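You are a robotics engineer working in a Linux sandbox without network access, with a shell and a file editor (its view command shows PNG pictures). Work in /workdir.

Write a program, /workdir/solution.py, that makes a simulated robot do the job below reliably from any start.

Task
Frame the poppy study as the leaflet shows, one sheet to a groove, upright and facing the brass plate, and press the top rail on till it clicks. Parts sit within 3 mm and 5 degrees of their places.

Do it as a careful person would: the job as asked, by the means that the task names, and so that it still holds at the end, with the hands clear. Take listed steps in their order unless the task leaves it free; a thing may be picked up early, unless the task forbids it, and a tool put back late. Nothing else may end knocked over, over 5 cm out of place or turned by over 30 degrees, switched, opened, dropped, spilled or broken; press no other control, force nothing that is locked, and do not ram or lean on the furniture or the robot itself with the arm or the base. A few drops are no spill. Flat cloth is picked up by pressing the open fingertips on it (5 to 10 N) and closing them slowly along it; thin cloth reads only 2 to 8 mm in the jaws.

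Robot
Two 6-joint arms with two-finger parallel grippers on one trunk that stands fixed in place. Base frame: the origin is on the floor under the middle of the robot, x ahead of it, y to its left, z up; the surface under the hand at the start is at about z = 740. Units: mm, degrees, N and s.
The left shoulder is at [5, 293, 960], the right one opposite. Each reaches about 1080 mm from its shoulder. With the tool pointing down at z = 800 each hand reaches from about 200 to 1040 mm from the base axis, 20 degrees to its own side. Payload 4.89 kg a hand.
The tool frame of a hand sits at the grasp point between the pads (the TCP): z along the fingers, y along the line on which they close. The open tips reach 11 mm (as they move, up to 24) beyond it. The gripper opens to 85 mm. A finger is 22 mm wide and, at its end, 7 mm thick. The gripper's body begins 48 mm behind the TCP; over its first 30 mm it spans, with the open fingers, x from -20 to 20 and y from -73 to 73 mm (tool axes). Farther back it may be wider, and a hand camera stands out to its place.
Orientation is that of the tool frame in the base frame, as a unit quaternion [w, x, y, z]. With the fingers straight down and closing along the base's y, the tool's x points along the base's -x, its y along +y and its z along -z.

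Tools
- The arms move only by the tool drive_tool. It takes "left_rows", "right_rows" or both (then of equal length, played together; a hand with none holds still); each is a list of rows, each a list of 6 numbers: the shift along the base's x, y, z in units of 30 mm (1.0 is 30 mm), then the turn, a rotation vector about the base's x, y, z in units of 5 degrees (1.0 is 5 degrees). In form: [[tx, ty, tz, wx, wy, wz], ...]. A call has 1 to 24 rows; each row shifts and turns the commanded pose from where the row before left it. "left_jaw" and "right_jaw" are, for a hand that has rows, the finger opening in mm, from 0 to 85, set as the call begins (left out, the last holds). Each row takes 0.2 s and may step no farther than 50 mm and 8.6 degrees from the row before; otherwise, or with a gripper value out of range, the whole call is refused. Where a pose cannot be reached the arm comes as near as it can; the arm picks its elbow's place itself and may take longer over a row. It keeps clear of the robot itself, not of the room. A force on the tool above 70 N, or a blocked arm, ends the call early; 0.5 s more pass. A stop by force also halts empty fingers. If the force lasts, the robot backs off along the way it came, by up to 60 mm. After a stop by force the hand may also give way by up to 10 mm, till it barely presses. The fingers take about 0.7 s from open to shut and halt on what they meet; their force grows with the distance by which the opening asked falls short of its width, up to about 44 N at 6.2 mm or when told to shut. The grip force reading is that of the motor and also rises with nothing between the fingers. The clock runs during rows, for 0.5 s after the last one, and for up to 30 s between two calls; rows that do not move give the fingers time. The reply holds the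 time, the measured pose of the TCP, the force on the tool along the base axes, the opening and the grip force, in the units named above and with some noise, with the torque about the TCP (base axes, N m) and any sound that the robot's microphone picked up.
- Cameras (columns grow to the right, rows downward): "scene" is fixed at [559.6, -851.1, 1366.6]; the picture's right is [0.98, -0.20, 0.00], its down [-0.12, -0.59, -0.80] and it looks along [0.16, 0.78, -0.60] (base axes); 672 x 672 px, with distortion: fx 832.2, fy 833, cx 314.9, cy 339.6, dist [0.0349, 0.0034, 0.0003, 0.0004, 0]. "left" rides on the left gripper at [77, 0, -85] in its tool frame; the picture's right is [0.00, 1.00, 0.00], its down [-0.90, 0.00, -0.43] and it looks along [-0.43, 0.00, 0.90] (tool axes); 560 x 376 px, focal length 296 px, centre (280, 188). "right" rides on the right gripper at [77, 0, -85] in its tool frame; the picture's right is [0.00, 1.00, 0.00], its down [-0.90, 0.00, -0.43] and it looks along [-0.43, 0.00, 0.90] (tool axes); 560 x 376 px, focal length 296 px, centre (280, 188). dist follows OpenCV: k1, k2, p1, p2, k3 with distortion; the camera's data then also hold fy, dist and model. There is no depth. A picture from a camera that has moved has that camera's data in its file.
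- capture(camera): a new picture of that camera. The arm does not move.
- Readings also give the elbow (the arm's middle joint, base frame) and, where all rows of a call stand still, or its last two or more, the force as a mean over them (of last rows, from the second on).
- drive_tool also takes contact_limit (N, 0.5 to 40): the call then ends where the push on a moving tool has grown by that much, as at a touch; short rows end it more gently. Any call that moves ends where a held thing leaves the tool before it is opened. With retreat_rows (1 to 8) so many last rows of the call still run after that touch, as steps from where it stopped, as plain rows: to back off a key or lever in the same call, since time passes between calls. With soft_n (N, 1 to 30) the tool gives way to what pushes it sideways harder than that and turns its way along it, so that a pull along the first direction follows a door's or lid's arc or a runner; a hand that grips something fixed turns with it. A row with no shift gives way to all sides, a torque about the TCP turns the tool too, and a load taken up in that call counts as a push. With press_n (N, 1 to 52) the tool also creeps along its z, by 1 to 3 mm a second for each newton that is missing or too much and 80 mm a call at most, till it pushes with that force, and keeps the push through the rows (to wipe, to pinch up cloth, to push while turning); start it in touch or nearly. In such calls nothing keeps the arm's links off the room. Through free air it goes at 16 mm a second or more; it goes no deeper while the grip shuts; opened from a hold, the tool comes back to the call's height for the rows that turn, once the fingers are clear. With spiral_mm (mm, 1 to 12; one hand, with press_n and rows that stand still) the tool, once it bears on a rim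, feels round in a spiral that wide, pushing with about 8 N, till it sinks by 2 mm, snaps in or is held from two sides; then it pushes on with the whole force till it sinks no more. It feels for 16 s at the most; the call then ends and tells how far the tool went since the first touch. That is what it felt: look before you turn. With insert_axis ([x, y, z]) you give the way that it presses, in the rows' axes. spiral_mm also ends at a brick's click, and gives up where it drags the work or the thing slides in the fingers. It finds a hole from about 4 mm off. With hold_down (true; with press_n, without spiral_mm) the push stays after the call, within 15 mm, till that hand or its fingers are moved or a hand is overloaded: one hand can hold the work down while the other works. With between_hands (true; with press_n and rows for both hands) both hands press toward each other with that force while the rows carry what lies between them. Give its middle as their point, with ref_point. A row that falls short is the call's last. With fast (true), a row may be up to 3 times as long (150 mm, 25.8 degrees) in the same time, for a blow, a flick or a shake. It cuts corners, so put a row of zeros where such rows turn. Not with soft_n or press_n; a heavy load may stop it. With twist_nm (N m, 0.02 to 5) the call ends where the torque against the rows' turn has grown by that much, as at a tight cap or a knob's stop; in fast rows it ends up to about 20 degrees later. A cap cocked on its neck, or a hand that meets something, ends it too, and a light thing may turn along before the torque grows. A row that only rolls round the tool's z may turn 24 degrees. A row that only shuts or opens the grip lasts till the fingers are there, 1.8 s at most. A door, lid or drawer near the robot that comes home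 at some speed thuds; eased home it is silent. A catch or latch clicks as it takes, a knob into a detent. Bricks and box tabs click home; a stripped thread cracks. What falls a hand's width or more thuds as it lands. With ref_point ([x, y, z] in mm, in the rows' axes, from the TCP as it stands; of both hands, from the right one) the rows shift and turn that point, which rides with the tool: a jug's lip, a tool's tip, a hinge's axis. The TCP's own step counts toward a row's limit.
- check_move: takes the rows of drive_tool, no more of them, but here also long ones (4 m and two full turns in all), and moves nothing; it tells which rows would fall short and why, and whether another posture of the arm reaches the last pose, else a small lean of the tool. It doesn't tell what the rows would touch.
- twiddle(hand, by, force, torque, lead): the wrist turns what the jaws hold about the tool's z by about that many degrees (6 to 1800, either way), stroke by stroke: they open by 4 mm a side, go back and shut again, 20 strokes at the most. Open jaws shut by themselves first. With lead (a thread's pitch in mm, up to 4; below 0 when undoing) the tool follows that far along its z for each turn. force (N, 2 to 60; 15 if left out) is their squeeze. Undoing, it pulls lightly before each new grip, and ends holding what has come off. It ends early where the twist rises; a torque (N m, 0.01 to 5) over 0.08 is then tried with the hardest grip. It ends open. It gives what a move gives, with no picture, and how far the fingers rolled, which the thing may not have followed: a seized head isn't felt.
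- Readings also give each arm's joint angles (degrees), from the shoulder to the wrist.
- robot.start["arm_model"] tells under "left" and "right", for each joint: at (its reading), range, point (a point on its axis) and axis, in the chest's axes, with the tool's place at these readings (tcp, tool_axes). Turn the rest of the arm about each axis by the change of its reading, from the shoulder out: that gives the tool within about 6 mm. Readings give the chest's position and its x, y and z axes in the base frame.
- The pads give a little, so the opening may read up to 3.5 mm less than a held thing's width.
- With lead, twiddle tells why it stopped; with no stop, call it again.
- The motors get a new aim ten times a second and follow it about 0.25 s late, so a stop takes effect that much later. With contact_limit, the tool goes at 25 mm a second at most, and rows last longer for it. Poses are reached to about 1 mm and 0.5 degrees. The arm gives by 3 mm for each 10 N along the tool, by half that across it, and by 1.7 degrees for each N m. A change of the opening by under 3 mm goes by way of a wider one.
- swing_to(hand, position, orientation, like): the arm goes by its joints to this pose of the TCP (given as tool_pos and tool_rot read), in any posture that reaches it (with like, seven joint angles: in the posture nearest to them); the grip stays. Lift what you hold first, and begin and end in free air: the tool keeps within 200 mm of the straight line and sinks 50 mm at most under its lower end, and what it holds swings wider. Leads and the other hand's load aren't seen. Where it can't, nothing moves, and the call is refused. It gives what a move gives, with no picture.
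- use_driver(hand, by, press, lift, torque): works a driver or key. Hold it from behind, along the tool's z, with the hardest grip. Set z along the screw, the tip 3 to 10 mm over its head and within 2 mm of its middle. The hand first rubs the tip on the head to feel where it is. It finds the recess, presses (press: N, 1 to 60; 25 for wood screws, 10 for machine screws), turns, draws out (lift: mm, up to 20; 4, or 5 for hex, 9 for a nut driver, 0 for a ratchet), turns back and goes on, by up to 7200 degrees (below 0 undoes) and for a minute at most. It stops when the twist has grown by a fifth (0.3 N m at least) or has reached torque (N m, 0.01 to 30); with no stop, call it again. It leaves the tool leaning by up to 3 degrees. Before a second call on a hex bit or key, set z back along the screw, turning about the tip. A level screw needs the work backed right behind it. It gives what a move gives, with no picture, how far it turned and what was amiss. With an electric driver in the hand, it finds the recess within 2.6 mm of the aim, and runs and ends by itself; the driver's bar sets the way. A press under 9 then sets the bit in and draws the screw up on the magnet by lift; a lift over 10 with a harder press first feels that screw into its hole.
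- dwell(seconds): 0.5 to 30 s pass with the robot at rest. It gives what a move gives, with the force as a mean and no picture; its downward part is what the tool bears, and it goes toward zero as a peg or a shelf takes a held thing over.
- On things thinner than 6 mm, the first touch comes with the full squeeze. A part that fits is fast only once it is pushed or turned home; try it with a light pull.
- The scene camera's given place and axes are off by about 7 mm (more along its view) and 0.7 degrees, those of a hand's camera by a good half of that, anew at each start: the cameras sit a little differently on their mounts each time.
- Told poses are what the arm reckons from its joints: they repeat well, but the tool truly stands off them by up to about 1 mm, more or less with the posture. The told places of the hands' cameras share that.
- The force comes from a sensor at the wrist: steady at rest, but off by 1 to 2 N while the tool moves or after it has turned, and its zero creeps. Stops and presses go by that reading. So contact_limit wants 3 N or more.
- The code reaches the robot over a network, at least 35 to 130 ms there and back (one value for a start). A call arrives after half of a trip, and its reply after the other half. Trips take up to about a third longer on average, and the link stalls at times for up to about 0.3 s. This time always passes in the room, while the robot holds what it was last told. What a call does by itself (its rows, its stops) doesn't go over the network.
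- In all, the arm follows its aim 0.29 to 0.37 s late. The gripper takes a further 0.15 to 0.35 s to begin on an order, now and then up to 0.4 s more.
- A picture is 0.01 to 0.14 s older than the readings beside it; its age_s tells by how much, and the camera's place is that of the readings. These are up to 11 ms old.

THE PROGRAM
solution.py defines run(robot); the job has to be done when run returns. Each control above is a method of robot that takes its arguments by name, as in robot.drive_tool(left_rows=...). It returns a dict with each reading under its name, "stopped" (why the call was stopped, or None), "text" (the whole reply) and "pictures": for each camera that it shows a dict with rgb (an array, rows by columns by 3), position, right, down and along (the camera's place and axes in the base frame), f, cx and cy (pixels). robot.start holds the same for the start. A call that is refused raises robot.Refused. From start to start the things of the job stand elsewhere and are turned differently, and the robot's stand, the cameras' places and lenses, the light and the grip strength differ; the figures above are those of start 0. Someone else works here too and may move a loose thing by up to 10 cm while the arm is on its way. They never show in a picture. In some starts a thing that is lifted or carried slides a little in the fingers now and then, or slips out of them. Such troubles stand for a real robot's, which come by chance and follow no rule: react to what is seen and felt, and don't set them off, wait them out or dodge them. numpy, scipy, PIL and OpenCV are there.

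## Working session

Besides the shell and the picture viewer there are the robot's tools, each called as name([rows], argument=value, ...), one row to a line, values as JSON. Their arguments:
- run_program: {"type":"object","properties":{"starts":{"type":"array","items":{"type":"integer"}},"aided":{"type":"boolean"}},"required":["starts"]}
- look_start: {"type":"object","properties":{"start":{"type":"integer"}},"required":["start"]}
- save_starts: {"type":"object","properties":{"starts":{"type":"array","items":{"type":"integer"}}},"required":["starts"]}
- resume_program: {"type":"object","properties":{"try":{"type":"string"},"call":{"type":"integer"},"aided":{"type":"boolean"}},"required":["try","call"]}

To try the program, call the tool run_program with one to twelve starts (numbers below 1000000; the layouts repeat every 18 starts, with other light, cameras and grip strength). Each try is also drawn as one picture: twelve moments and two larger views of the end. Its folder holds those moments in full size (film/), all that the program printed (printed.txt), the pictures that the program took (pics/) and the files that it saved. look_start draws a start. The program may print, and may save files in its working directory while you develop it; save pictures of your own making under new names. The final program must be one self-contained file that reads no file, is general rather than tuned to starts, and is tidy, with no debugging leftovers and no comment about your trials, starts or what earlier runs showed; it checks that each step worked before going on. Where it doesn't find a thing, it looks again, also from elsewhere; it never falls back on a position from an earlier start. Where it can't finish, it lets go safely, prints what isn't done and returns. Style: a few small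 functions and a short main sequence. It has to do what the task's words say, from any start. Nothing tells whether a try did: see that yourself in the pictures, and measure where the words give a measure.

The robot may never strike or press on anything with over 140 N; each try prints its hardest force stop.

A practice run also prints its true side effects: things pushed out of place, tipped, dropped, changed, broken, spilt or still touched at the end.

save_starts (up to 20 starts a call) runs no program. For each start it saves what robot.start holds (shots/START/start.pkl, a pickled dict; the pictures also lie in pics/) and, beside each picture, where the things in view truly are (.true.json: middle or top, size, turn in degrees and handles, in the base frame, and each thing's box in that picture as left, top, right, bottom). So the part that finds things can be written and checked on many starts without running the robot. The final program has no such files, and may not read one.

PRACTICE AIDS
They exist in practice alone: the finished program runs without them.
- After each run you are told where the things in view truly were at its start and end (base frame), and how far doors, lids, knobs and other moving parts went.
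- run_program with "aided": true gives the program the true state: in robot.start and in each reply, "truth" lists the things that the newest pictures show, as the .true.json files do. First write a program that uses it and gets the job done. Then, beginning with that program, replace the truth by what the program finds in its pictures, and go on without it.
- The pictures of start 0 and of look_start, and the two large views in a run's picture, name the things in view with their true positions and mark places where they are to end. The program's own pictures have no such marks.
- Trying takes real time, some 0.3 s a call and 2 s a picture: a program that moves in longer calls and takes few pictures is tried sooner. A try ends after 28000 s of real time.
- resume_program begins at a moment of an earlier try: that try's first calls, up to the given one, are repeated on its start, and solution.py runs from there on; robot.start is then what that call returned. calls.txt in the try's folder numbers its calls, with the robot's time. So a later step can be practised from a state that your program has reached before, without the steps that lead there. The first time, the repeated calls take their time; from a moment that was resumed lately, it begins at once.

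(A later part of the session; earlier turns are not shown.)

View /workdir/v/a.png

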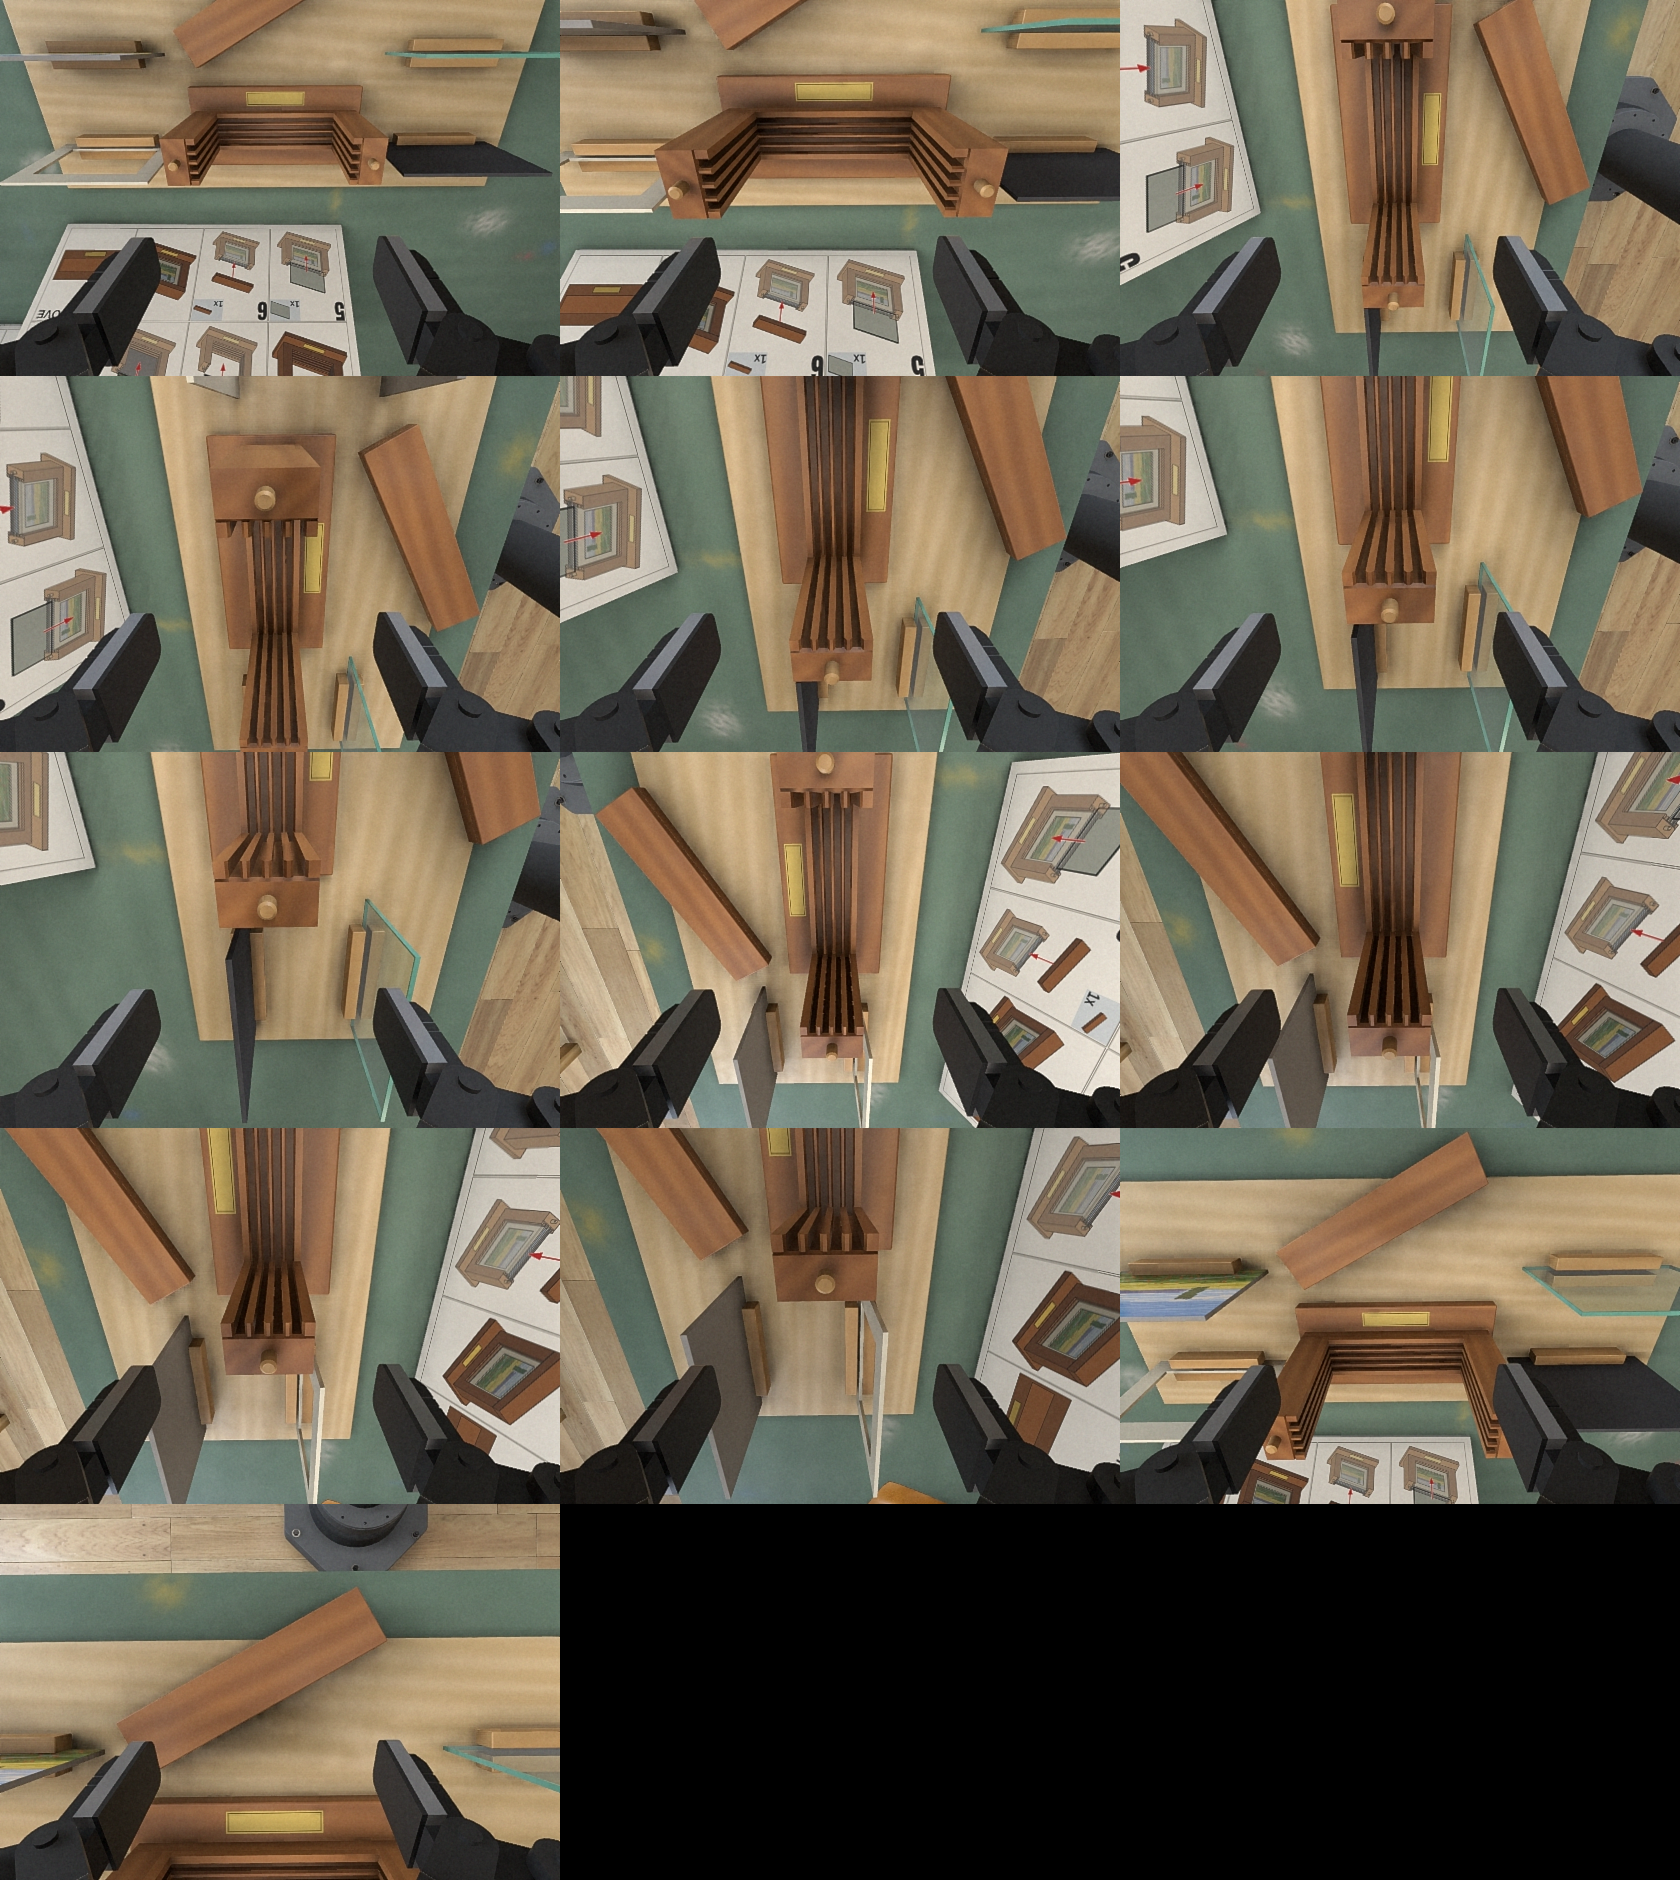

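```bash
cd /workdir; python3 -c "
import pickle
from PIL import Image
o={s[0]:s for s in pickle.load(open('runs/004_start3/shots.pkl','rb'))}
W=Image.new('RGB',(1600,1600))
for i,(t,b) in enumerate([('d',(185,45,345,205)),('g',(190,50,350,210)),('k',(185,50,345,210)),('b',(80,80,240,240))]):
    W.paste(Image.fromarray(o[t][1]['rgb']).crop(b).resize((800,800),Image.BICUBIC),(800*(i%2),800*(i//2)))
W.save('v/a.png')
"
```

```text
(no output)
```

View /workdir/v/a.png

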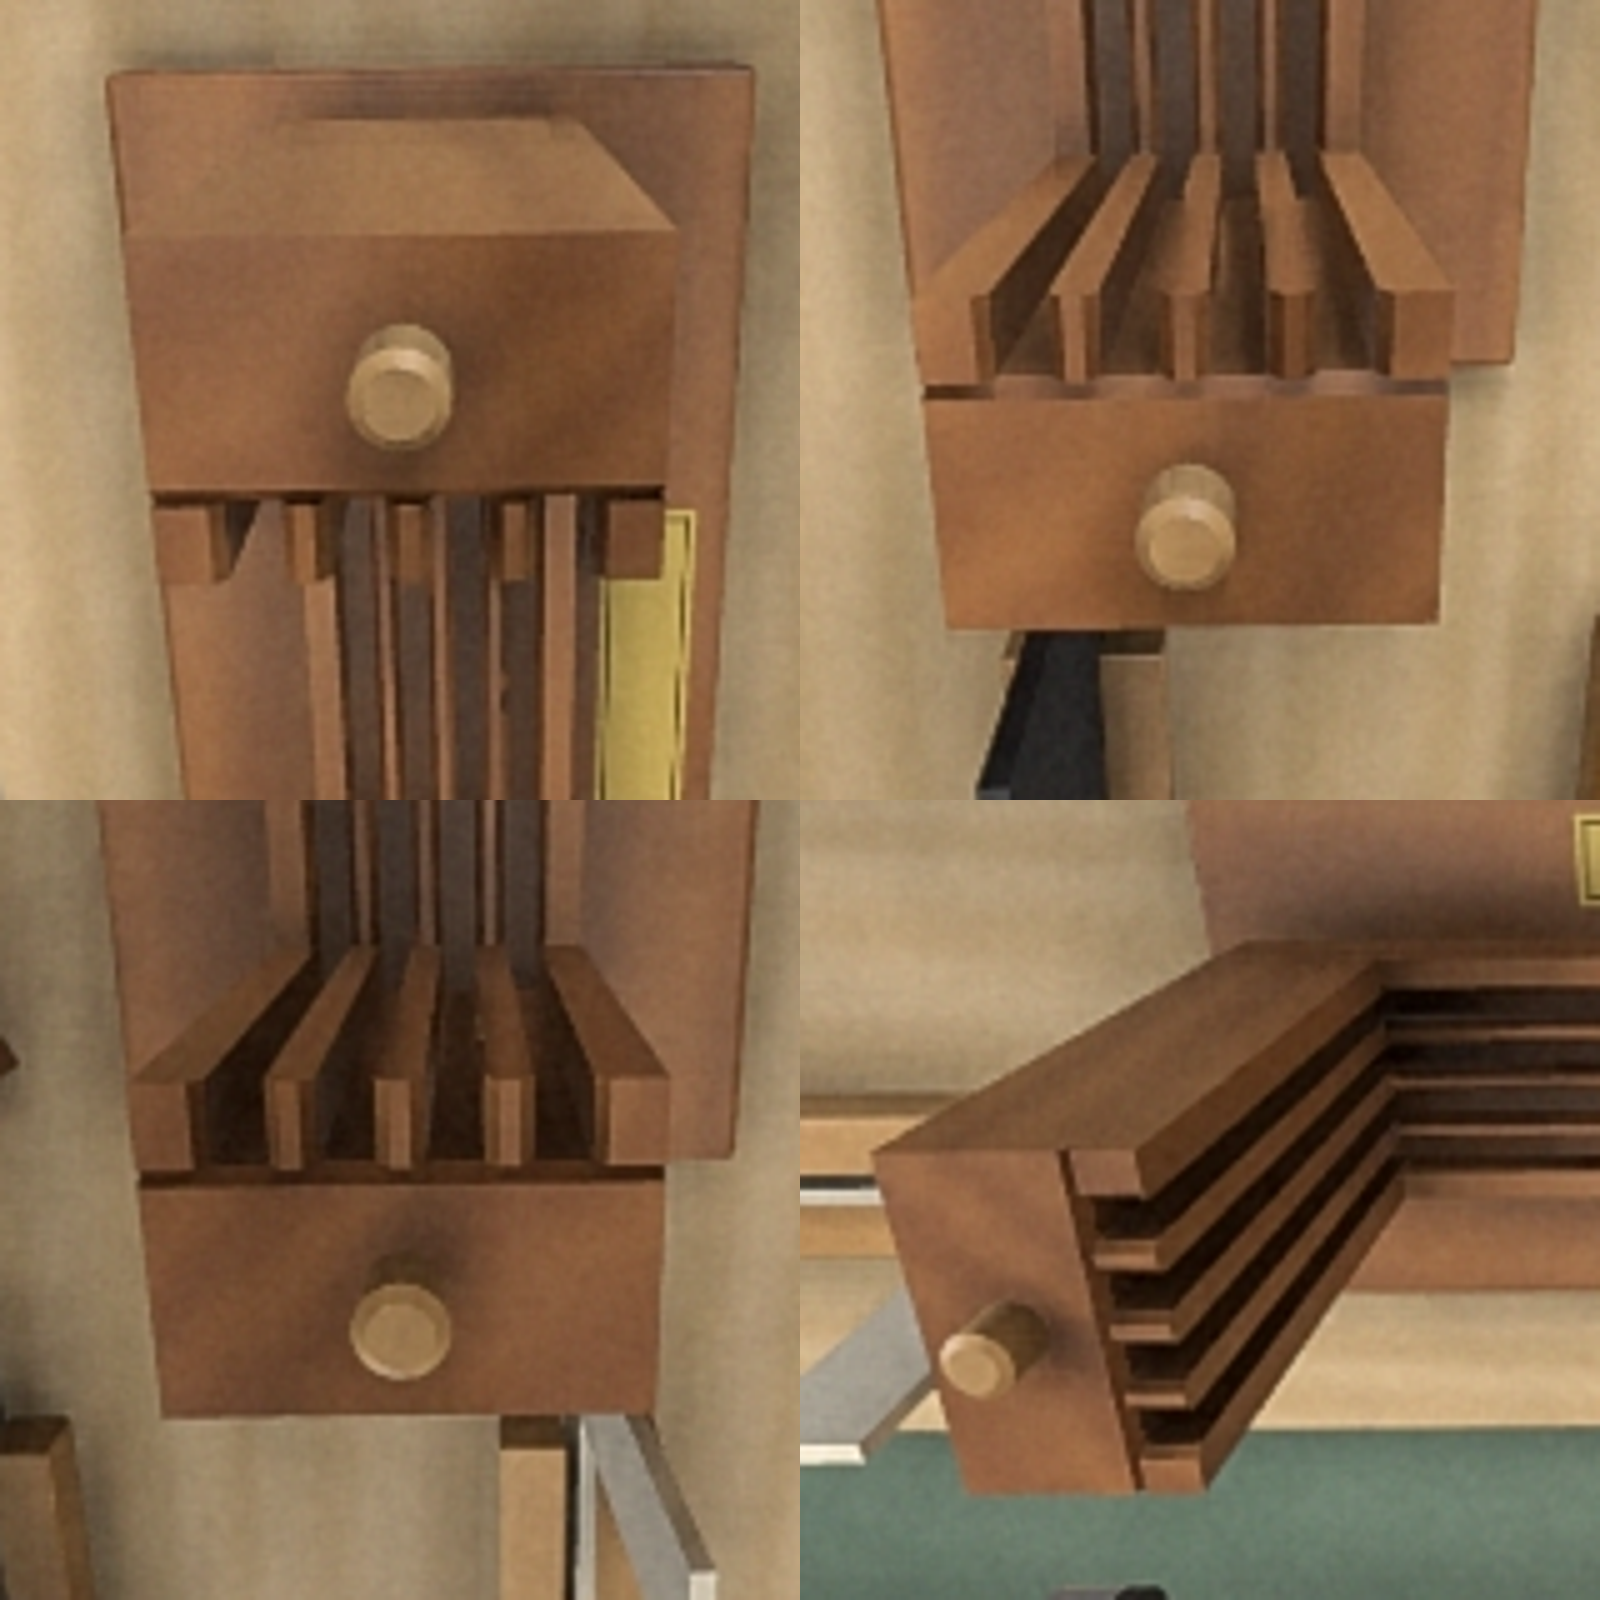

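```bash
mkdir -p /workdir/dev; cd /workdir; cat > dev/geo1.py <<'EOF'
import pickle,numpy as np,cv2
from scipy.optimize import least_squares
from scipy.spatial.transform import Rotation as Rot
o={s[0]:s[1] for s in pickle.load(open('runs/004_start3/shots.pkl','rb'))}
def proj(p,P,m):
    R=np.array([p['right'],p['down'],p['along']])
    c=(P-p['position'])@R.T
    c=Rot.from_rotvec(m[:3],degrees=True).apply(c-m[3:6])
    return c[...,:2]/c[...,2:]*p['f']+[p['cx']-.5,p['cy']-.5]
def z(t,b,x,y): return (t,(b[0]+(x%800)/5-.5,b[1]+(y%800)/5-.5))
D=(185,45);G=(190,50);K=(185,50);B=(80,80)
# name -> lambda dims ; frame u=-y, v=+x
obs=[]
def add(f,o_): obs.append((f,o_))
# view d: top of image is -y (u+), right of the image is -x (v-)
add(lambda d:(d['uo'],22,d['hp']),z('d',D,127,236));add(lambda d:(d['uo'],-22,d['hp']),z('d',D,678,230))
add(lambda d:(d['ui'],22,d['hp']),z('d',D,152,492));add(lambda d:(d['ui'],-22,d['hp']),z('d',D,665,485))
add(lambda d:(105,50,d['hb']),z('d',D,110,76));add(lambda d:(105,-50,d['hb']),z('d',D,753,68))
add(lambda d:(d['ur'],22,d['hr']),z('d',D,162,584));add(lambda d:(d['ur'],-22,d['hr']),z('d',D,660,577))
add(lambda d:(d['up'],0,148),z('d',D,399,399))
add(lambda d:(d['uo'],-22,d['hb']),z('d',D,583,121))
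add(lambda d:(-d['uo'],22,d['hp']),z('g',G,946,629));add(lambda d:(-d['uo'],-22,d['hp']),z('g',G,1439,622))
add(lambda d:(-d['ui'],22,d['hp']),z('g',G,926,401));add(lambda d:(-d['ui'],-22,d['hp']),z('g',G,1448,394))
add(lambda d:(-d['ur'],-22,d['hr']),z('g',G,1453,289));add(lambda d:(-d['up'],0,148),z('g',G,1186,543))
add(lambda d:(-105,-50,d['hb']),z('g',G,1512,360))
add(lambda d:(-d['ur'],-22,d['hs']),z('g',G,1361,152))
add(lambda d:(d['uo'],-22,d['hp']),z('k',K,162,1417));add(lambda d:(d['uo'],22,d['hp']),z('k',K,656,1413))
add(lambda d:(d['ui'],-22,d['hp']),z('k',K,139,1188));add(lambda d:(d['ui'],22,d['hp']),z('k',K,665,1183))
add(lambda d:(d['ur'],-22,d['hr']),z('k',K,131,1080));add(lambda d:(d['ur'],22,d['hr']),z('k',K,669,1076));add(lambda d:(d['up'],0,148),z('k',K,401,1334))
add(lambda d:(105,50,d['hb']),z('k',K,735,1157))
add(lambda d:(d['uo'],-22,d['hp']),z('b',B,873,1154));add(lambda d:(d['uo'],22,d['hp']),z('b',B,968,1494))
add(lambda d:(d['ui'],-22,d['hp']),z('b',B,1058,1150));add(lambda d:(d['ui'],22,d['hp']),z('b',B,1137,1493))
add(lambda d:(d['ur'],-22,d['hr']),z('b',B,1135,1150));add(lambda d:(d['ur'],22,d['hr']),z('b',B,1204,1491));add(lambda d:(d['up'],0,148),z('b',B,975,1367))
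add(lambda d:(d['uo'],-22,d['hb']),z('b',B,1246,941));add(lambda d:(d['ur'],-22,d['hs']),z('b',B,1378,962))
d0=dict(uo=98,ui=77,ur=69,up=87,hp=138,hr=136,hb=12,hs=26)
def res(x):
    d=dict(zip(d0,x[9:]));r=[]
    Rz=Rot.from_euler('z',x[8],degrees=True)
    for f,(t,px) in obs:
        P=Rz.apply(np.array(f(d),float))+[x[6],x[7],748]
        r+=list(proj(o[t],P,x[:6])-px)
    return np.array(r)
s=least_squares(res,[0]*6+[722,-250,-90]+list(d0.values()))
print(s.x[:9].round(2),dict(zip(d0,s.x[9:].round(2))));print(s.fun.round(1), s.fun.std())
np.save('dev/m3.npy',s.x[:9])
EOF
python3 dev/geo1.py
```

```text
[ 1.0000e-02  7.0000e-02 -4.3000e-01  5.7200e+00  2.9000e+00  1.2700e+00
  7.2221e+02 -2.5033e+02 -8.9870e+01] {'uo': np.float64(98.02), 'ui': np.float64(77.23), 'ur': np.float64(68.65), 'up': np.float64(87.03), 'hp': np.float64(138.73), 'hr': np.float64(138.42), 'hb': np.float64(11.42), 'hs': np.float64(32.79)}
[-0.7  0.3  0.  -0.  -0.1 -0.2  0.3 -0.2 -0.   0.1  0.6 -0.2  0.1  0.
  0.4  0.1  0.3  0.1 -1.8 -0.5  0.5 -0.1 -0.2 -0.  -0.5 -0.2  0.1 -0.2
 -0.1 -0.2 -0.1  0.4  0.1  1.1 -0.1  0.3  0.6  0.2 -0.1 -0.3  0.1  0.1
  0.1 -0.3 -0.5  0.6  0.1 -0.   0.2 -0.1 -0.2  0.6 -0.6 -0.3  0.  -0.2
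 -0.1  0.2 -0.2 -0.3  0.2 -0.1  0.5 -0.2  0.2 -0.1  1.  -0.3 -0.  -0.2] 0.3935324313120532
```

```bash
cd /workdir; cat > dev/geo2.py <<'EOF'
exec(open('dev/geo1.py').read().split('def z(')[0])
m=np.load('dev/m3.npy')
Rz=Rot.from_euler('z',m[8],degrees=True)
def rect(t,u0,u1,v0,v1,z,s):
    U,V=np.meshgrid(np.arange(u0,u1,1/s),np.arange(v0,v1,1/s))
    P=Rz.apply(np.c_[U.ravel(),V.ravel(),U.ravel()*0+z])+[m[6],m[7],748]
    px=proj(o[t],P,m[:6]).astype(np.float32).reshape(*U.shape,2)
    im=cv2.remap(o[t]['rgb'],px[...,0],px[...,1],cv2.INTER_CUBIC)
    st=5 if s>8 else 10
    for u in range(int(np.ceil(u0/st))*st,int(u1),st):
        x=int((u-u0)*s);cv2.line(im,(x,0),(x,10),(255,255,0));cv2.putText(im,str(u),(x-8,22),0,.35,(255,255,255))
    for v in range(int(np.ceil(v0/st))*st,int(v1),st):
        y=int((v-v0)*s);cv2.line(im,(0,y),(10,y),(255,255,0));cv2.putText(im,str(v),(12,y+4),0,.35,(255,255,255))
    return im
A=np.hstack([rect('g',-105,-55,-25,25,138.7,10),rect('k',55,105,-25,25,138.7,10),rect('e',-65,-15,-25,25,33,10)])
Bm=np.hstack([rect('b',-50,50,-55,-15,12,7.5),rect('a',-260,-135,-110,-60,18,6)])
cv2.imwrite('v/a.png',np.vstack([A,Bm])[...,::-1])
EOF
python3 dev/geo2.py
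```

```text
(no output)
```

View /workdir/v/a.png

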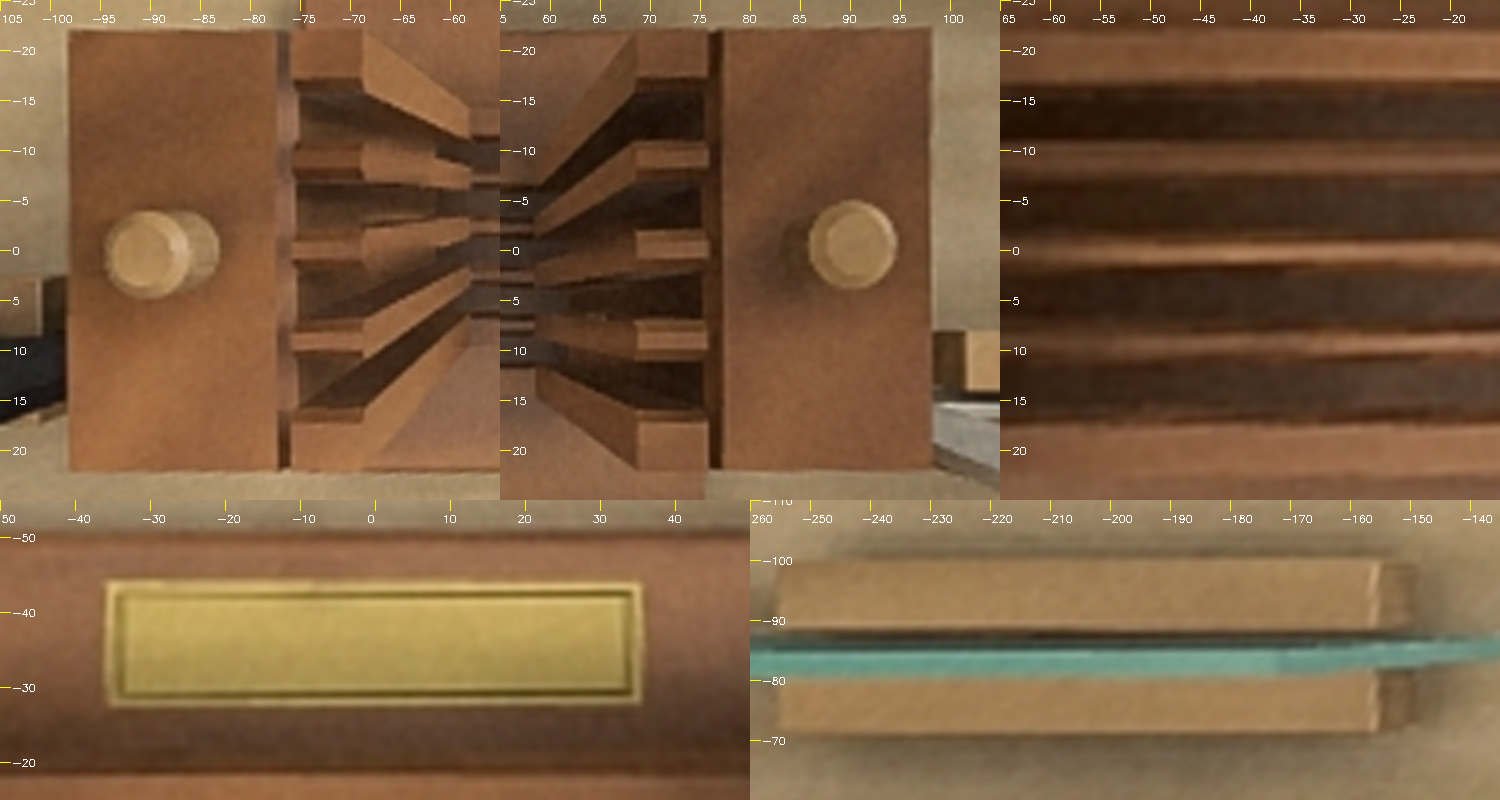

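```bash
cd /workdir; cat > dev/aided1.py <<'EOF'
import numpy as np, pickle
from scipy.spatial.transform import Rotation as Rot
def q2R(q): return Rot.from_quat([q[1],q[2],q[3],q[0]]).as_matrix()
def Rz(a): return Rot.from_euler('z',a,degrees=True).as_matrix()
def down(yaw,pitch=0,roll=0):
    R0=np.array([[-1,0,0],[0,1,0],[0,0,-1.]])
    return Rz(yaw)@R0@Rot.from_euler('y',pitch,degrees=True).as_matrix()@Rot.from_euler('x',roll,degrees=True).as_matrix()
wrap=lambda a:(a+180)%360-180
TR={}
def upd(r):
    for t in r.get('truth') or []:
        if 'size' in t:
            v=(t['centre'],t['yaw'],t['tilt'],t['foot_top_z'])
            if t['name'] in TR and TR[t['name']]!=v: print('      *',t['name'],v)
            TR[t['name']]=v
class Arm:
    def __init__(s,robot,hand):
        s.r=robot;s.h=hand;s.last=robot.start
    @property
    def p(s): return np.array(s.last[s.h+'_tool_pos'])
    @property
    def R(s): return q2R(s.last[s.h+'_tool_rot'])
    @property
    def yaw(s): return np.degrees(np.arctan2(-s.R[0,1],s.R[1,1]))
    def drive(s,rows,jaw=None,**kw):
        a={s.h+'_rows':rows}
        if jaw is not None:a[s.h+'_jaw']=jaw
        l=s.last=s.r.drive_tool(**a,**kw)
        extra=[x for x in l['text'].split('\n') if not x.startswith(('left','right','chest','time'))]
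        print(l['time_s'],s.h,s.p,round(s.yaw,1),'F',l[s.h+'_wrist_force'],'T',l[s.h+'_ft_torque'],'gap',l[s.h+'_finger_gap'],l[s.h+'_finger_force'],l['stopped'] or '',extra or '')
        upd(l);return l
    def go(s,p,R=None,step=40,jaw=None,**kw):
        p=np.array(p,float);R=s.R if R is None else R
        d=p-s.p;w=Rot.from_matrix(R@s.R.T).as_rotvec(degrees=True)
        n=int(max(1,np.ceil(np.linalg.norm(d)/step),np.ceil(np.linalg.norm(w)/8)))
        rows=[list(d/n/30)+list(w/n/5)]*n
        while rows:
            l=s.drive(rows[:24],jaw,**kw); rows=rows[24:]
            if l['stopped']:break
        return l
    def jaw(s,j): return s.drive([[0]*6]*5,j)
def run(robot):
    upd(robot.start)
    a=Arm(robot,'right'); b=Arm(robot,'left')
    b.go([450,300,1100])
    def look(c='right'): upd(robot.capture(camera=c))
    a.go([720,-260,1120],down(0));look()
    for name,gv in [('backing board',13.5),('poppy study',4.5),('window mount',-4.5),('glass pane',-13.5)]:
        print('==',name)
        c,yaw,tilt,ft=TR[name];c=np.array(c)
        d=wrap(TR['box frame'][1]-yaw); flip=0 if d>0 else 180
        R=down(yaw+flip)
        if tilt==4:c=c-Rz(yaw)[:,1]*4
        a.go([*a.p[:2],1060]);a.go([*a.p[:2],1060],down(0));a.go([*c[:2],960],R,jaw=30);look()
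        D=16
        a.go([*c[:2],858+24-D],R,step=20);a.jaw(0)
        a.go([*c[:2],900],R,step=10)
        a.go([*c[:2],1030],R,step=30)
        f,fy,_,_=TR['box frame'];t=np.array(f)+Rz(fy)@[0,gv,0];R=down(fy+flip)
        a.go([*t[:2],1030],R,step=30);look()
        f,fy,_,_=TR['box frame'];t=np.array(f)+Rz(fy)@[0,gv,0];R=down(fy+flip)
        z=887+110+24-D
        a.go([*t[:2],z+4],R,step=10);a.go([*t[:2],z+4],R,step=10);look()
        a.go([*t[:2],z-12],R,step=3,contact_limit=5)
        a.go([*t[:2],887+24+2 if gv<13 else 880],R,step=5,contact_limit=8)
        a.jaw(25)
        a.go([*t[:2],980],R);look()
    print('== rail')
    a.go([*a.p[:2],1060],down(0));a.go([700,-260,1120],down(0));look()
    c,yaw,tilt,ft=TR['top rail'];c=np.array(c)
    if abs(wrap(yaw))>90: yaw=wrap(yaw+180)
    R=down(yaw)
    a.go([*c[:2],960],R,jaw=65);look()
    a.go([*c[:2],c[2]+14],R,step=20,contact_limit=10);a.jaw(0)
    a.go([*c[:2],960],R,step=20)
    f,fy,_,_=TR['box frame']
    if abs(wrap(fy))>90: fy=wrap(fy+180)
    R=down(fy)
    a.go([*f[:2],960],R,step=30);look()
    a.go([*f[:2],925],R,step=10);a.go([*f[:2],925],R,step=10);look()
    a.go([*f[:2],900],R,step=3,contact_limit=6)
    for k in range(5):
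        a.go([*f[:2],a.p[2]-3-k*2],R,step=2)
    look()
    a.jaw(65);a.go([*f[:2],1000],R);look()
EOF
cp dev/aided1.py solution.py
```

```text
(no output)
```

run_program(starts=[3], aided=true)

```text
start 3: the program ran to its end; ended at 159 s after 98 calls; force stops 0; side effects: none; picture: runs/005_start3/film.png
truly, at the start (base frame, mm): box frame middle [722.0, -250.0, 822.0], turned -90.0 degrees; glass pane middle [637.0, -45.0, 803.0], turned -90.0 degrees; window mount middle [751.0, -455.0, 803.0], turned -90.0 degrees; poppy study middle [637.0, -455.0, 803.0], turned -90.0 degrees; backing board middle [747.0, -45.0, 803.0], turned -90.0 degrees; top rail middle [585.0, -265.0, 757.0], turned -61.0 degrees; framing board middle [682.0, -250.0, 753.0], turned -90.0 degrees; yellow painting shirt middle [671.0, 385.0, 764.0], its own corners (two of the hem, then the upper outer ends) [[647.0, 412.0, 741.0], [634.0, 364.0, 742.0], [696.0, 294.0, 741.0], [576.0, 463.0, 743.0]], the middle of its top edge [674.0, 426.0, 741.0], 25% lying open
truly, at the end (base frame, mm): box frame middle [723.0, -250.0, 822.0], turned -90.0 degrees; glass pane middle [710.0, -251.0, 830.0], turned -90.0 degrees; window mount middle [719.0, -249.0, 830.0], turned -90.0 degrees; poppy study middle [727.0, -250.0, 830.0], turned -90.0 degrees; backing board middle [737.0, -249.0, 830.0], turned -90.0 degrees; top rail middle [723.0, -250.0, 896.0], turned -90.0 degrees; framing board middle [682.0, -250.0, 753.0], turned -90.0 degrees; frame leaflet middle [972.0, -361.0, 873.0], turned -91.0 degrees; yellow painting shirt middle [671.0, 385.0, 764.0], its own corners (two of the hem, then the upper outer ends) [[647.0, 412.0, 741.0], [634.0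, 364.0, 742.0], [696.0, 294.0, 741.0], [576.0, 463.0, 743.0]], the middle of its top edge [674.0, 426.0, 741.0], 25% lying open
0.3] T [0.04, -0.08, 0.0] gap 64.8 0.1  
138.1 right [ 584.8 -264.8  771.7] -60.9 F [-0.1, -0.3, -0.2] T [0.04, -0.02, -0.01] gap 44.1 40.4  
      * top rail ([585.0, -265.0, 758.0], -61.0, 0, [748.0, 767.0])
140.8 right [ 584.3 -264.5  959.9] -60.9 F [-0.7, 0.5, -2.2] T [-0.07, -0.1, 0.0] gap 44.1 40.1  
      * top rail ([584.0, -265.0, 946.0], -61.0, 0, [936.0, 956.0])
142.6 right [ 723.  -249.9  959.2] -90.1 F [0.8, -0.5, -1.4] T [0.05, 0.1, -0.03] gap 44.1 39.8  
      * top rail ([723.0, -250.0, 945.0], -90.0, 0, [936.0, 955.0])
144.2 right [ 722.  -249.8  925.5] -90.2 F [0.4, 0.3, -0.9] T [-0.08, 0.05, -0.03] gap 44.1 40.1  
      * top rail ([722.0, -250.0, 912.0], -90.0, 0, [902.0, 921.0])
145.1 right [ 722.  -249.8  925.4] -90.1 F [0.5, -0.6, -0.8] T [0.06, 0.08, -0.02] gap 44.1 40.8  
      * top rail ([722.0, -250.0, 912.0], -90.0, 0, [902.0, 922.0])
147.4 right [ 721.9 -249.5  909.6] -90.0 F [0.0, 0.2, -1.9] T [0.03, -0.09, 0.0] gap 44.1 40.2 stopped in row 8 (right hand): the force on the tool changed by as much as was asked; the commanded pose now lies on the row's line, as far along as the tool got ['heard: snap', "stopped in row 8 (right hand): the force on the tool changed by as much as was asked; the commanded pose now lies on the row's line, as far along as the tool got"]
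      * top rail ([722.0, -250.0, 896.0], -90.0, 0, [886.0, 905.0])
148.5 right [ 721.9 -249.5  909.6] -90.0 F [0.2, 1.9, 3.8] T [0.12, -0.23, -0.02] gap 44.1 40.4  
149.8 right [ 722.3 -249.6  909.6] -90.0 F [-5.8, 2.5, 15.4] T [0.26, -0.29, -0.04] gap 44.1 39.6  
      * poppy study ([727.0, -250.0, 830.0], -90.0, 0, [775.0, 885.0])
151.3 right [ 722.2 -249.6  909.4] -90.0 F [-5.0, 3.3, 28.8] T [0.17, -0.09, -0.06] gap 44.1 40.0  
153.1 right [ 722.3 -250.5  902.7] -90.2 F [-4.7, 2.9, 33.7] T [-0.01, 0.05, -0.09] gap 44.1 40.0  
      * glass pane ([710.0, -251.0, 830.0], -90.0, 0, [775.0, 885.0])
      * top rail ([723.0, -250.0, 896.0], -90.0, 0, [886.0, 905.0])
155.0 right [ 722.5 -251.1  891.3] -89.8 F [-4.4, 0.4, 33.8] T [-0.06, 0.02, -0.17] gap 43.5 39.2  
      * box frame ([723.0, -250.0, 822.0], -90.0, 0, [748.0, 896.0])
      * window mount ([719.0, -249.0, 830.0], -90.0, 0, [775.0, 885.0])
158.0 right [ 722.5 -251.1  891.1] -89.8 F [0.3, 0.2, 0.0] T [-0.03, 0.03, -0.01] gap 64.8 0.1  
      * backing board ([737.0, -249.0, 830.0], -90.0, 0, [775.0, 885.0])
159.3 right [ 720.6 -250.6  984. ] -89.9 F [-0.9, 0.7, -0.9] T [-0.11, -0.12, -0.02] gap 64.8 0.0
```

```bash
cd /workdir; sed -e 's/stopped in row \([0-9]*\) (right hand): the force[^[]*/STOP\1 /; s/, "stopped in row.*//' runs/005_start3/printed.txt | cut -c1-200 | awk '/== poppy/,/== rail/' | head -75
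```

```text
== poppy study
35.1 right [ 736.  -250.2 1059.9] 89.8 F [-0.2, -0.2, -0.1] T [0.04, -0.03, -0.01] gap 24.9 0.1  
38.2 right [ 735.7 -250.2 1059.6] 0.1 F [2.1, 0.9, 0.3] T [-0.19, 0.29, -0.06] gap 24.9 0.0  
41.5 right [ 637.3 -455.   960.4] 89.8 F [0.2, 0.3, 0.5] T [-0.05, 0.04, -0.01] gap 30.0 0.0  
43.3 right [ 637.5 -454.8  865.7] 89.8 F [0.3, -0.2, 0.9] T [0.03, 0.05, 0.0] gap 30.0 0.1  
45.6 right [ 637.6 -454.9  865.6] 89.8 F [0.0, -0.4, 0.7] T [0.03, 0.0, 0.01] gap 3.9 36.8  
      * poppy study ([638.0, -455.0, 803.0], -90.0, 0, [748.0, 858.0])
47.1 right [ 636.  -454.9  900.1] 90.3 F [0.3, 0.0, -0.4] T [0.0, 0.04, -0.02] gap 3.9 37.0  
      * poppy study ([636.0, -455.0, 838.0], -90.0, 0, [783.0, 893.0])
48.8 right [ 637.1 -454.9 1030.3] 89.8 F [-0.2, -0.2, -0.2] T [0.03, -0.02, -0.01] gap 3.9 37.2  
      * poppy study ([637.0, -455.0, 968.0], -90.0, 0, [913.0, 1023.0])
51.1 right [ 727.1 -250.1 1030.1] 89.8 F [0.9, -0.2, 0.0] T [0.03, 0.11, -0.01] gap 3.9 37.2  
      * poppy study ([727.0, -250.0, 968.0], -90.0, 0, [913.0, 1023.0])
52.5 right [ 726.4 -249.7 1009.2] 90.3 F [-0.3, 0.0, -0.1] T [0.0, -0.05, -0.01] gap 3.9 36.5  
      * poppy study ([727.0, -249.0, 947.0], -90.0, 0, [892.0, 1002.0])
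53.5 right [ 726.7 -251.3 1009.1] 89.8 F [0.3, 0.0, 0.5] T [-0.01, 0.04, -0.01] gap 3.9 36.6  
      * poppy study ([726.0, -251.0, 947.0], -90.0, 0, [891.0, 1002.0])
      * poppy study ([726.0, -250.0, 947.0], -90.0, 0, [891.0, 1002.0])
55.5 right [ 726.5 -249.6  992.7] 89.8 F [0.0, 0.5, -0.4] T [-0.07, -0.01, 0.02] gap 3.9 36.8  
      * poppy study ([727.0, -249.0, 930.0], -90.0, 0, [875.0, 985.0])
59.4 right [ 726.6 -249.7  912.9] 90.3 F [-0.5, 0.2, -0.7] T [-0.03, -0.06, 0.01] gap 3.9 36.7  
      * poppy study ([727.0, -249.0, 851.0], -90.0, 0, [796.0, 906.0])
61.7 right [ 726.6 -249.8  912.9] 90.3 F [0.0, 0.3, 0.2] T [-0.04, 0.0, 0.0] gap 24.9 0.1  
      * poppy study ([727.0, -249.0, 830.0], -90.0, 0, [775.0, 885.0])
62.8 right [ 726.6 -249.7  979.8] 90.3 F [0.1, -0.1, -1.2] T [0.01, 0.03, -0.01] gap 24.9 0.0  
== window mount
64.2 right [ 726.3 -249.5 1060. ] 90.3 F [-0.6, 0.3, -1.1] T [-0.04, -0.09, -0.01] gap 24.9 0.0  
67.3 right [ 726.2 -249.5 1060.1] -0.3 F [1.7, 0.5, -0.1] T [-0.13, 0.25, -0.06] gap 24.9 0.0  
70.5 right [ 746.9 -454.9  960.7] 90.2 F [-0.2, 0.6, -0.9] T [-0.09, -0.02, -0.01] gap 30.0 0.1  
72.3 right [ 746.8 -454.7  866.1] 90.0 F [-0.3, 0.0, 0.1] T [0.0, -0.04, 0.0] gap 30.0 0.0  
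74.6 right [ 746.8 -454.8  866. ] 90.0 F [-0.3, 0.2, -0.5] T [-0.02, -0.04, 0.0] gap 2.7 35.7  
      * window mount ([747.0, -455.0, 803.0], -90.0, 0, [748.0, 858.0])
76.1 right [ 746.8 -454.9  900.4] 90.0 F [-0.1, -0.5, -1.8] T [0.07, 0.0, -0.02] gap 2.7 35.3  
      * window mount ([747.0, -455.0, 837.0], -90.0, 0, [782.0, 892.0])
77.8 right [ 747.1 -454.9 1029.1] 90.0 F [0.0, -0.5, -1.3] T [0.07, 0.0, -0.02] gap 2.7 35.4  
      * window mount ([747.0, -454.0, 966.0], -90.0, 1, [910.0, 1022.0])
79.9 right [ 718.  -249.6 1029.8] 90.0 F [-0.1, -0.6, -0.8] T [0.09, -0.03, 0.0] gap 2.7 35.6  
      * window mount ([718.0, -249.0, 967.0], -90.0, 1, [911.0, 1022.0])
      * window mount ([718.0, -249.0, 967.0], -90.0, 1, [911.0, 1023.0])
81.3 right [ 717.2 -249.4 1009.5] 90.0 F [0.3, -0.2, -0.7] T [0.03, 0.05, 0.0] gap 2.7 35.1  
      * window mount ([717.0, -249.0, 946.0], -90.0, 1, [891.0, 1002.0])
82.3 right [ 717.4 -250.8 1009.2] 90.0 F [0.6, 0.2, -0.1] T [-0.02, 0.08, 0.0] gap 2.7 35.5  
      * window mount ([717.0, -250.0, 946.0], -90.0, 1, [891.0, 1002.0])
84.2 right [ 717.7 -249.9  992.7] 90.0 F [-0.3, -0.2, -0.2] T [0.02, -0.04, 0.0] gap 2.7 36.0  
      * window mount ([718.0, -250.0, 930.0], -90.0, 0, [875.0, 985.0])
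88.2 right [ 717.3 -249.8  912.7] 90.0 F [-0.3, 0.0, -0.4] T [0.01, -0.05, 0.0] gap 2.7 36.1  
      * window mount ([718.0, -250.0, 850.0], -90.0, 0, [795.0, 905.0])
90.3 right [ 717.2 -249.9  912.7] 90.0 F [0.0, -0.8, 0.1] T [0.11, 0.0, 0.0] gap 24.9 0.0  
      * window mount ([718.0, -249.0, 830.0], -90.0, 0, [775.0, 885.0])
91.4 right [ 717.4 -249.9  980.1] 90.0 F [-0.5, 0.3, -1.2] T [-0.04, -0.07, -0.02] gap 24.9 0.1  
== glass pane
92.6 right [ 717.4 -250.  1059.3] 90.0 F [-0.4, 0.3, -0.7] T [-0.04, -0.04, -0.01] gap 24.9 0.2  
95.7 right [ 717.6 -250.2 1060.7] 0.0 F [1.8, 1.2, 1.0] T [-0.24, 0.26, -0.07] gap 24.9 0.2  
98.8 right [637.1 -44.4 959.9] 90.0 F [-0.1, -0.2, 0.3] T [0.02, -0.02, 0.0] gap 30.0 0.0  
100.7 right [637.4 -44.7 866.4] 89.9 F [0.0, 0.7, 0.5] T [-0.09, 0.01, 0.0] gap 30.0 0.0  
103.2 right [637.3 -44.8 866.3] 89.9 F [-0.8, 0.5, 0.3] T [-0.05, 0.01, 0.01] gap 2.7 36.6  
104.8 right [636.9 -45.6 899.8] 89.8 F [0.3, 0.2, -1.7] T [-0.03, 0.05, -0.02] gap 2.7 36.2  
      * glass pane ([637.0, -46.0, 836.0], -90.0, 0, [781.0, 892.0])
106.5 right [ 636.4  -45.2 1029.5] 90.3 F [0.0, 0.4, -2.0] T [-0.05, -0.01, -0.02] gap 2.7 36.0  
      * glass pane ([636.0, -45.0, 966.0], -90.0, 0, [911.0, 1021.0])
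108.8 right [ 708.8 -250.4 1030.3] 89.8 F [0.0, 0.0, -1.3] T [0.0, 0.01, -0.01] gap 2.7 36.0  
      * glass pane ([709.0, -251.0, 967.0], -90.0, 0, [912.0, 1023.0])
      * glass pane ([709.0, -251.0, 967.0], -90.0, 0, [912.0, 1022.0])
110.2 right [ 708.7 -249.9 1009.2] 89.8 F [-0.8, 0.1, -0.6] T [-0.01, -0.11, -0.01] gap 2.7 35.7  
      * glass pane ([709.0, -250.0, 946.0], -90.0, 0, [891.0, 1001.0])
111.1 right [ 708.2 -249.6 1008.6] 90.3 F [0.1, -0.2, -1.1] T [0.03, 0.0, -0.01] gap 2.7 35.9  
      * glass pane ([708.0, -250.0, 945.0], -90.0, 1, [890.0, 1001.0])
113.1 right [ 708.1 -250.4  993.3] 89.7 F [-0.4, 0.0, -1.4] T [0.0, -0.05, 0.0] gap 2.7 35.9  
      * glass pane ([708.0, -250.0, 930.0], -90.0, 0, [875.0, 985.0])
117.2 right [ 708.5 -250.1  913.4] 90.2 F [0.7, 0.1, -1.6] T [0.01, 0.1, 0.0] gap 2.7 36.4  
      * glass pane ([709.0, -250.0, 850.0], -90.0, 0, [795.0, 905.0])
119.5 right [ 708.4 -250.2  913.4] 90.2 F [0.6, 0.1, -0.1] T [-0.02, 0.09, 0.0] gap 24.9 0.0  
      * glass pane ([709.0, -251.0, 830.0], -90.0, 0, [775.0, 885.0])
120.7 right [ 708.4 -250.   979.8] 90.2 F [0.6, -0.1, -1.1] T [0.01, 0.07, -0.02] gap 24.9 0.1  
== rail
```

View /workdir/runs/005_start3/film.png

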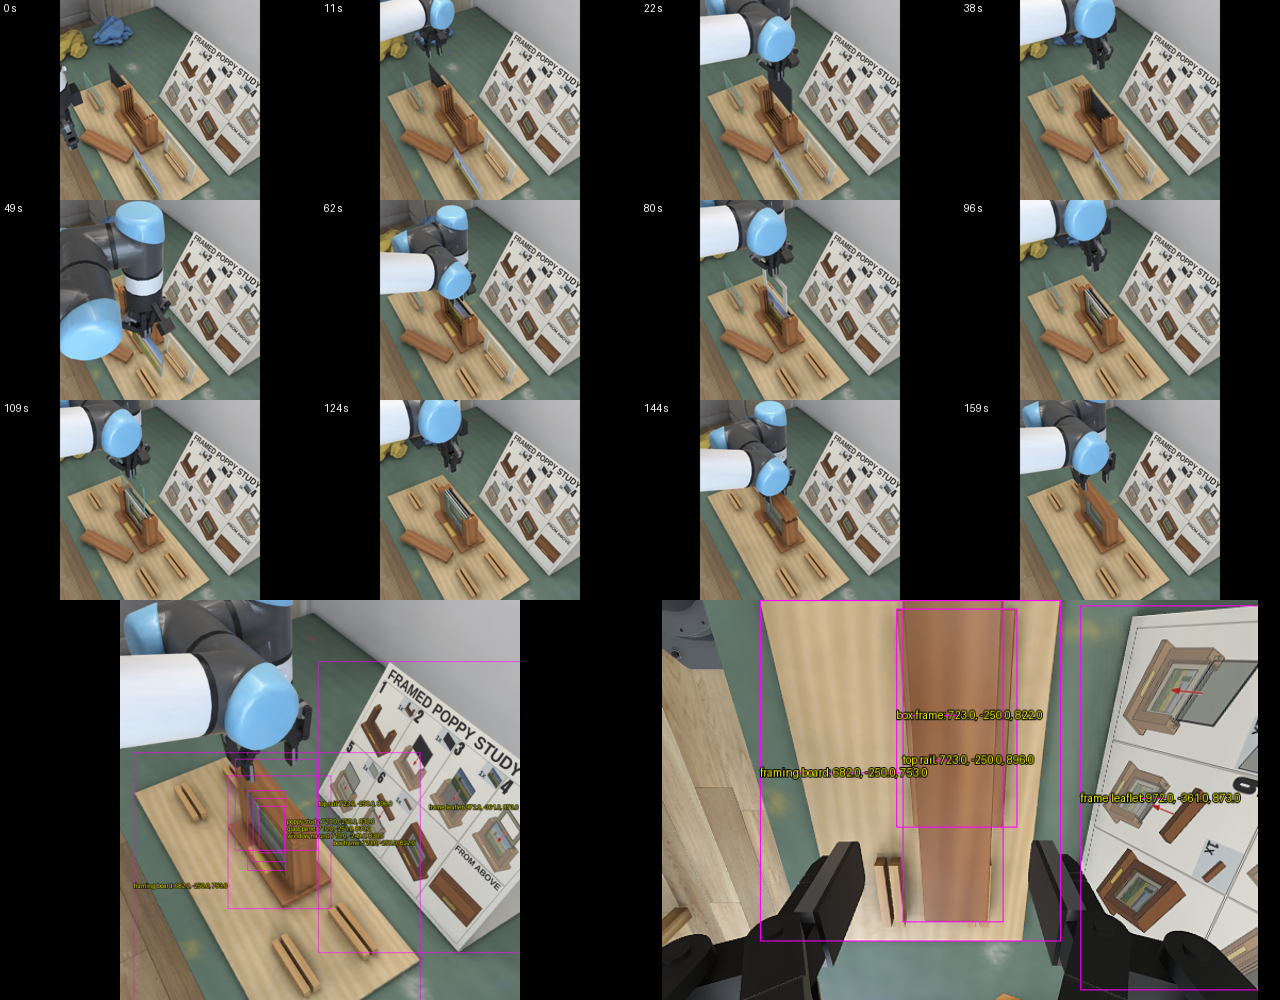

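```bash
cd /workdir; python3 - <<'EOF'
s=open('dev/aided1.py').read()
s=s.replace("TR={}\n","TR={}\nLOG=open('log.txt','w')\nimport builtins\ndef print(*a): builtins.print(*a,file=LOG,flush=True)\n")
s=s.replace("for k in range(5):\n        a.go([*f[:2],a.p[2]-3-k*2],R,step=2)","a.go([*f[:2],a.p[2]-8],R,step=2)")
s=s.replace("a.go([*a.p[:2],1060]);a.go([*a.p[:2],1060],down(0));a.go([*c[:2],960],R,jaw=30);look()","a.go([*a.p[:2],1000],down(0));a.go([*c[:2],960],R,jaw=30);look()")
s=s.replace("extra=[x for x in l['text'].split('\\n') if not x.startswith(('left','right','chest','time'))]","extra=[x for x in l['text'].split('\\n') if not x.startswith(('left','right','chest','time','stopped'))]")
s=s.replace("l['stopped'] or ''","(l['stopped'] or '')[:110]")
s=s.replace("        a.go([*t[:2],1030],R,step=30);look()","        a.go([*t[:2],1030],down(a.yaw+d/2),step=30);a.go([*t[:2],1030],R,step=30);look()")
open('dev/aided1.py','w').write(s)
EOF
cp dev/aided1.py solution.py
```

```text
(no output)
```

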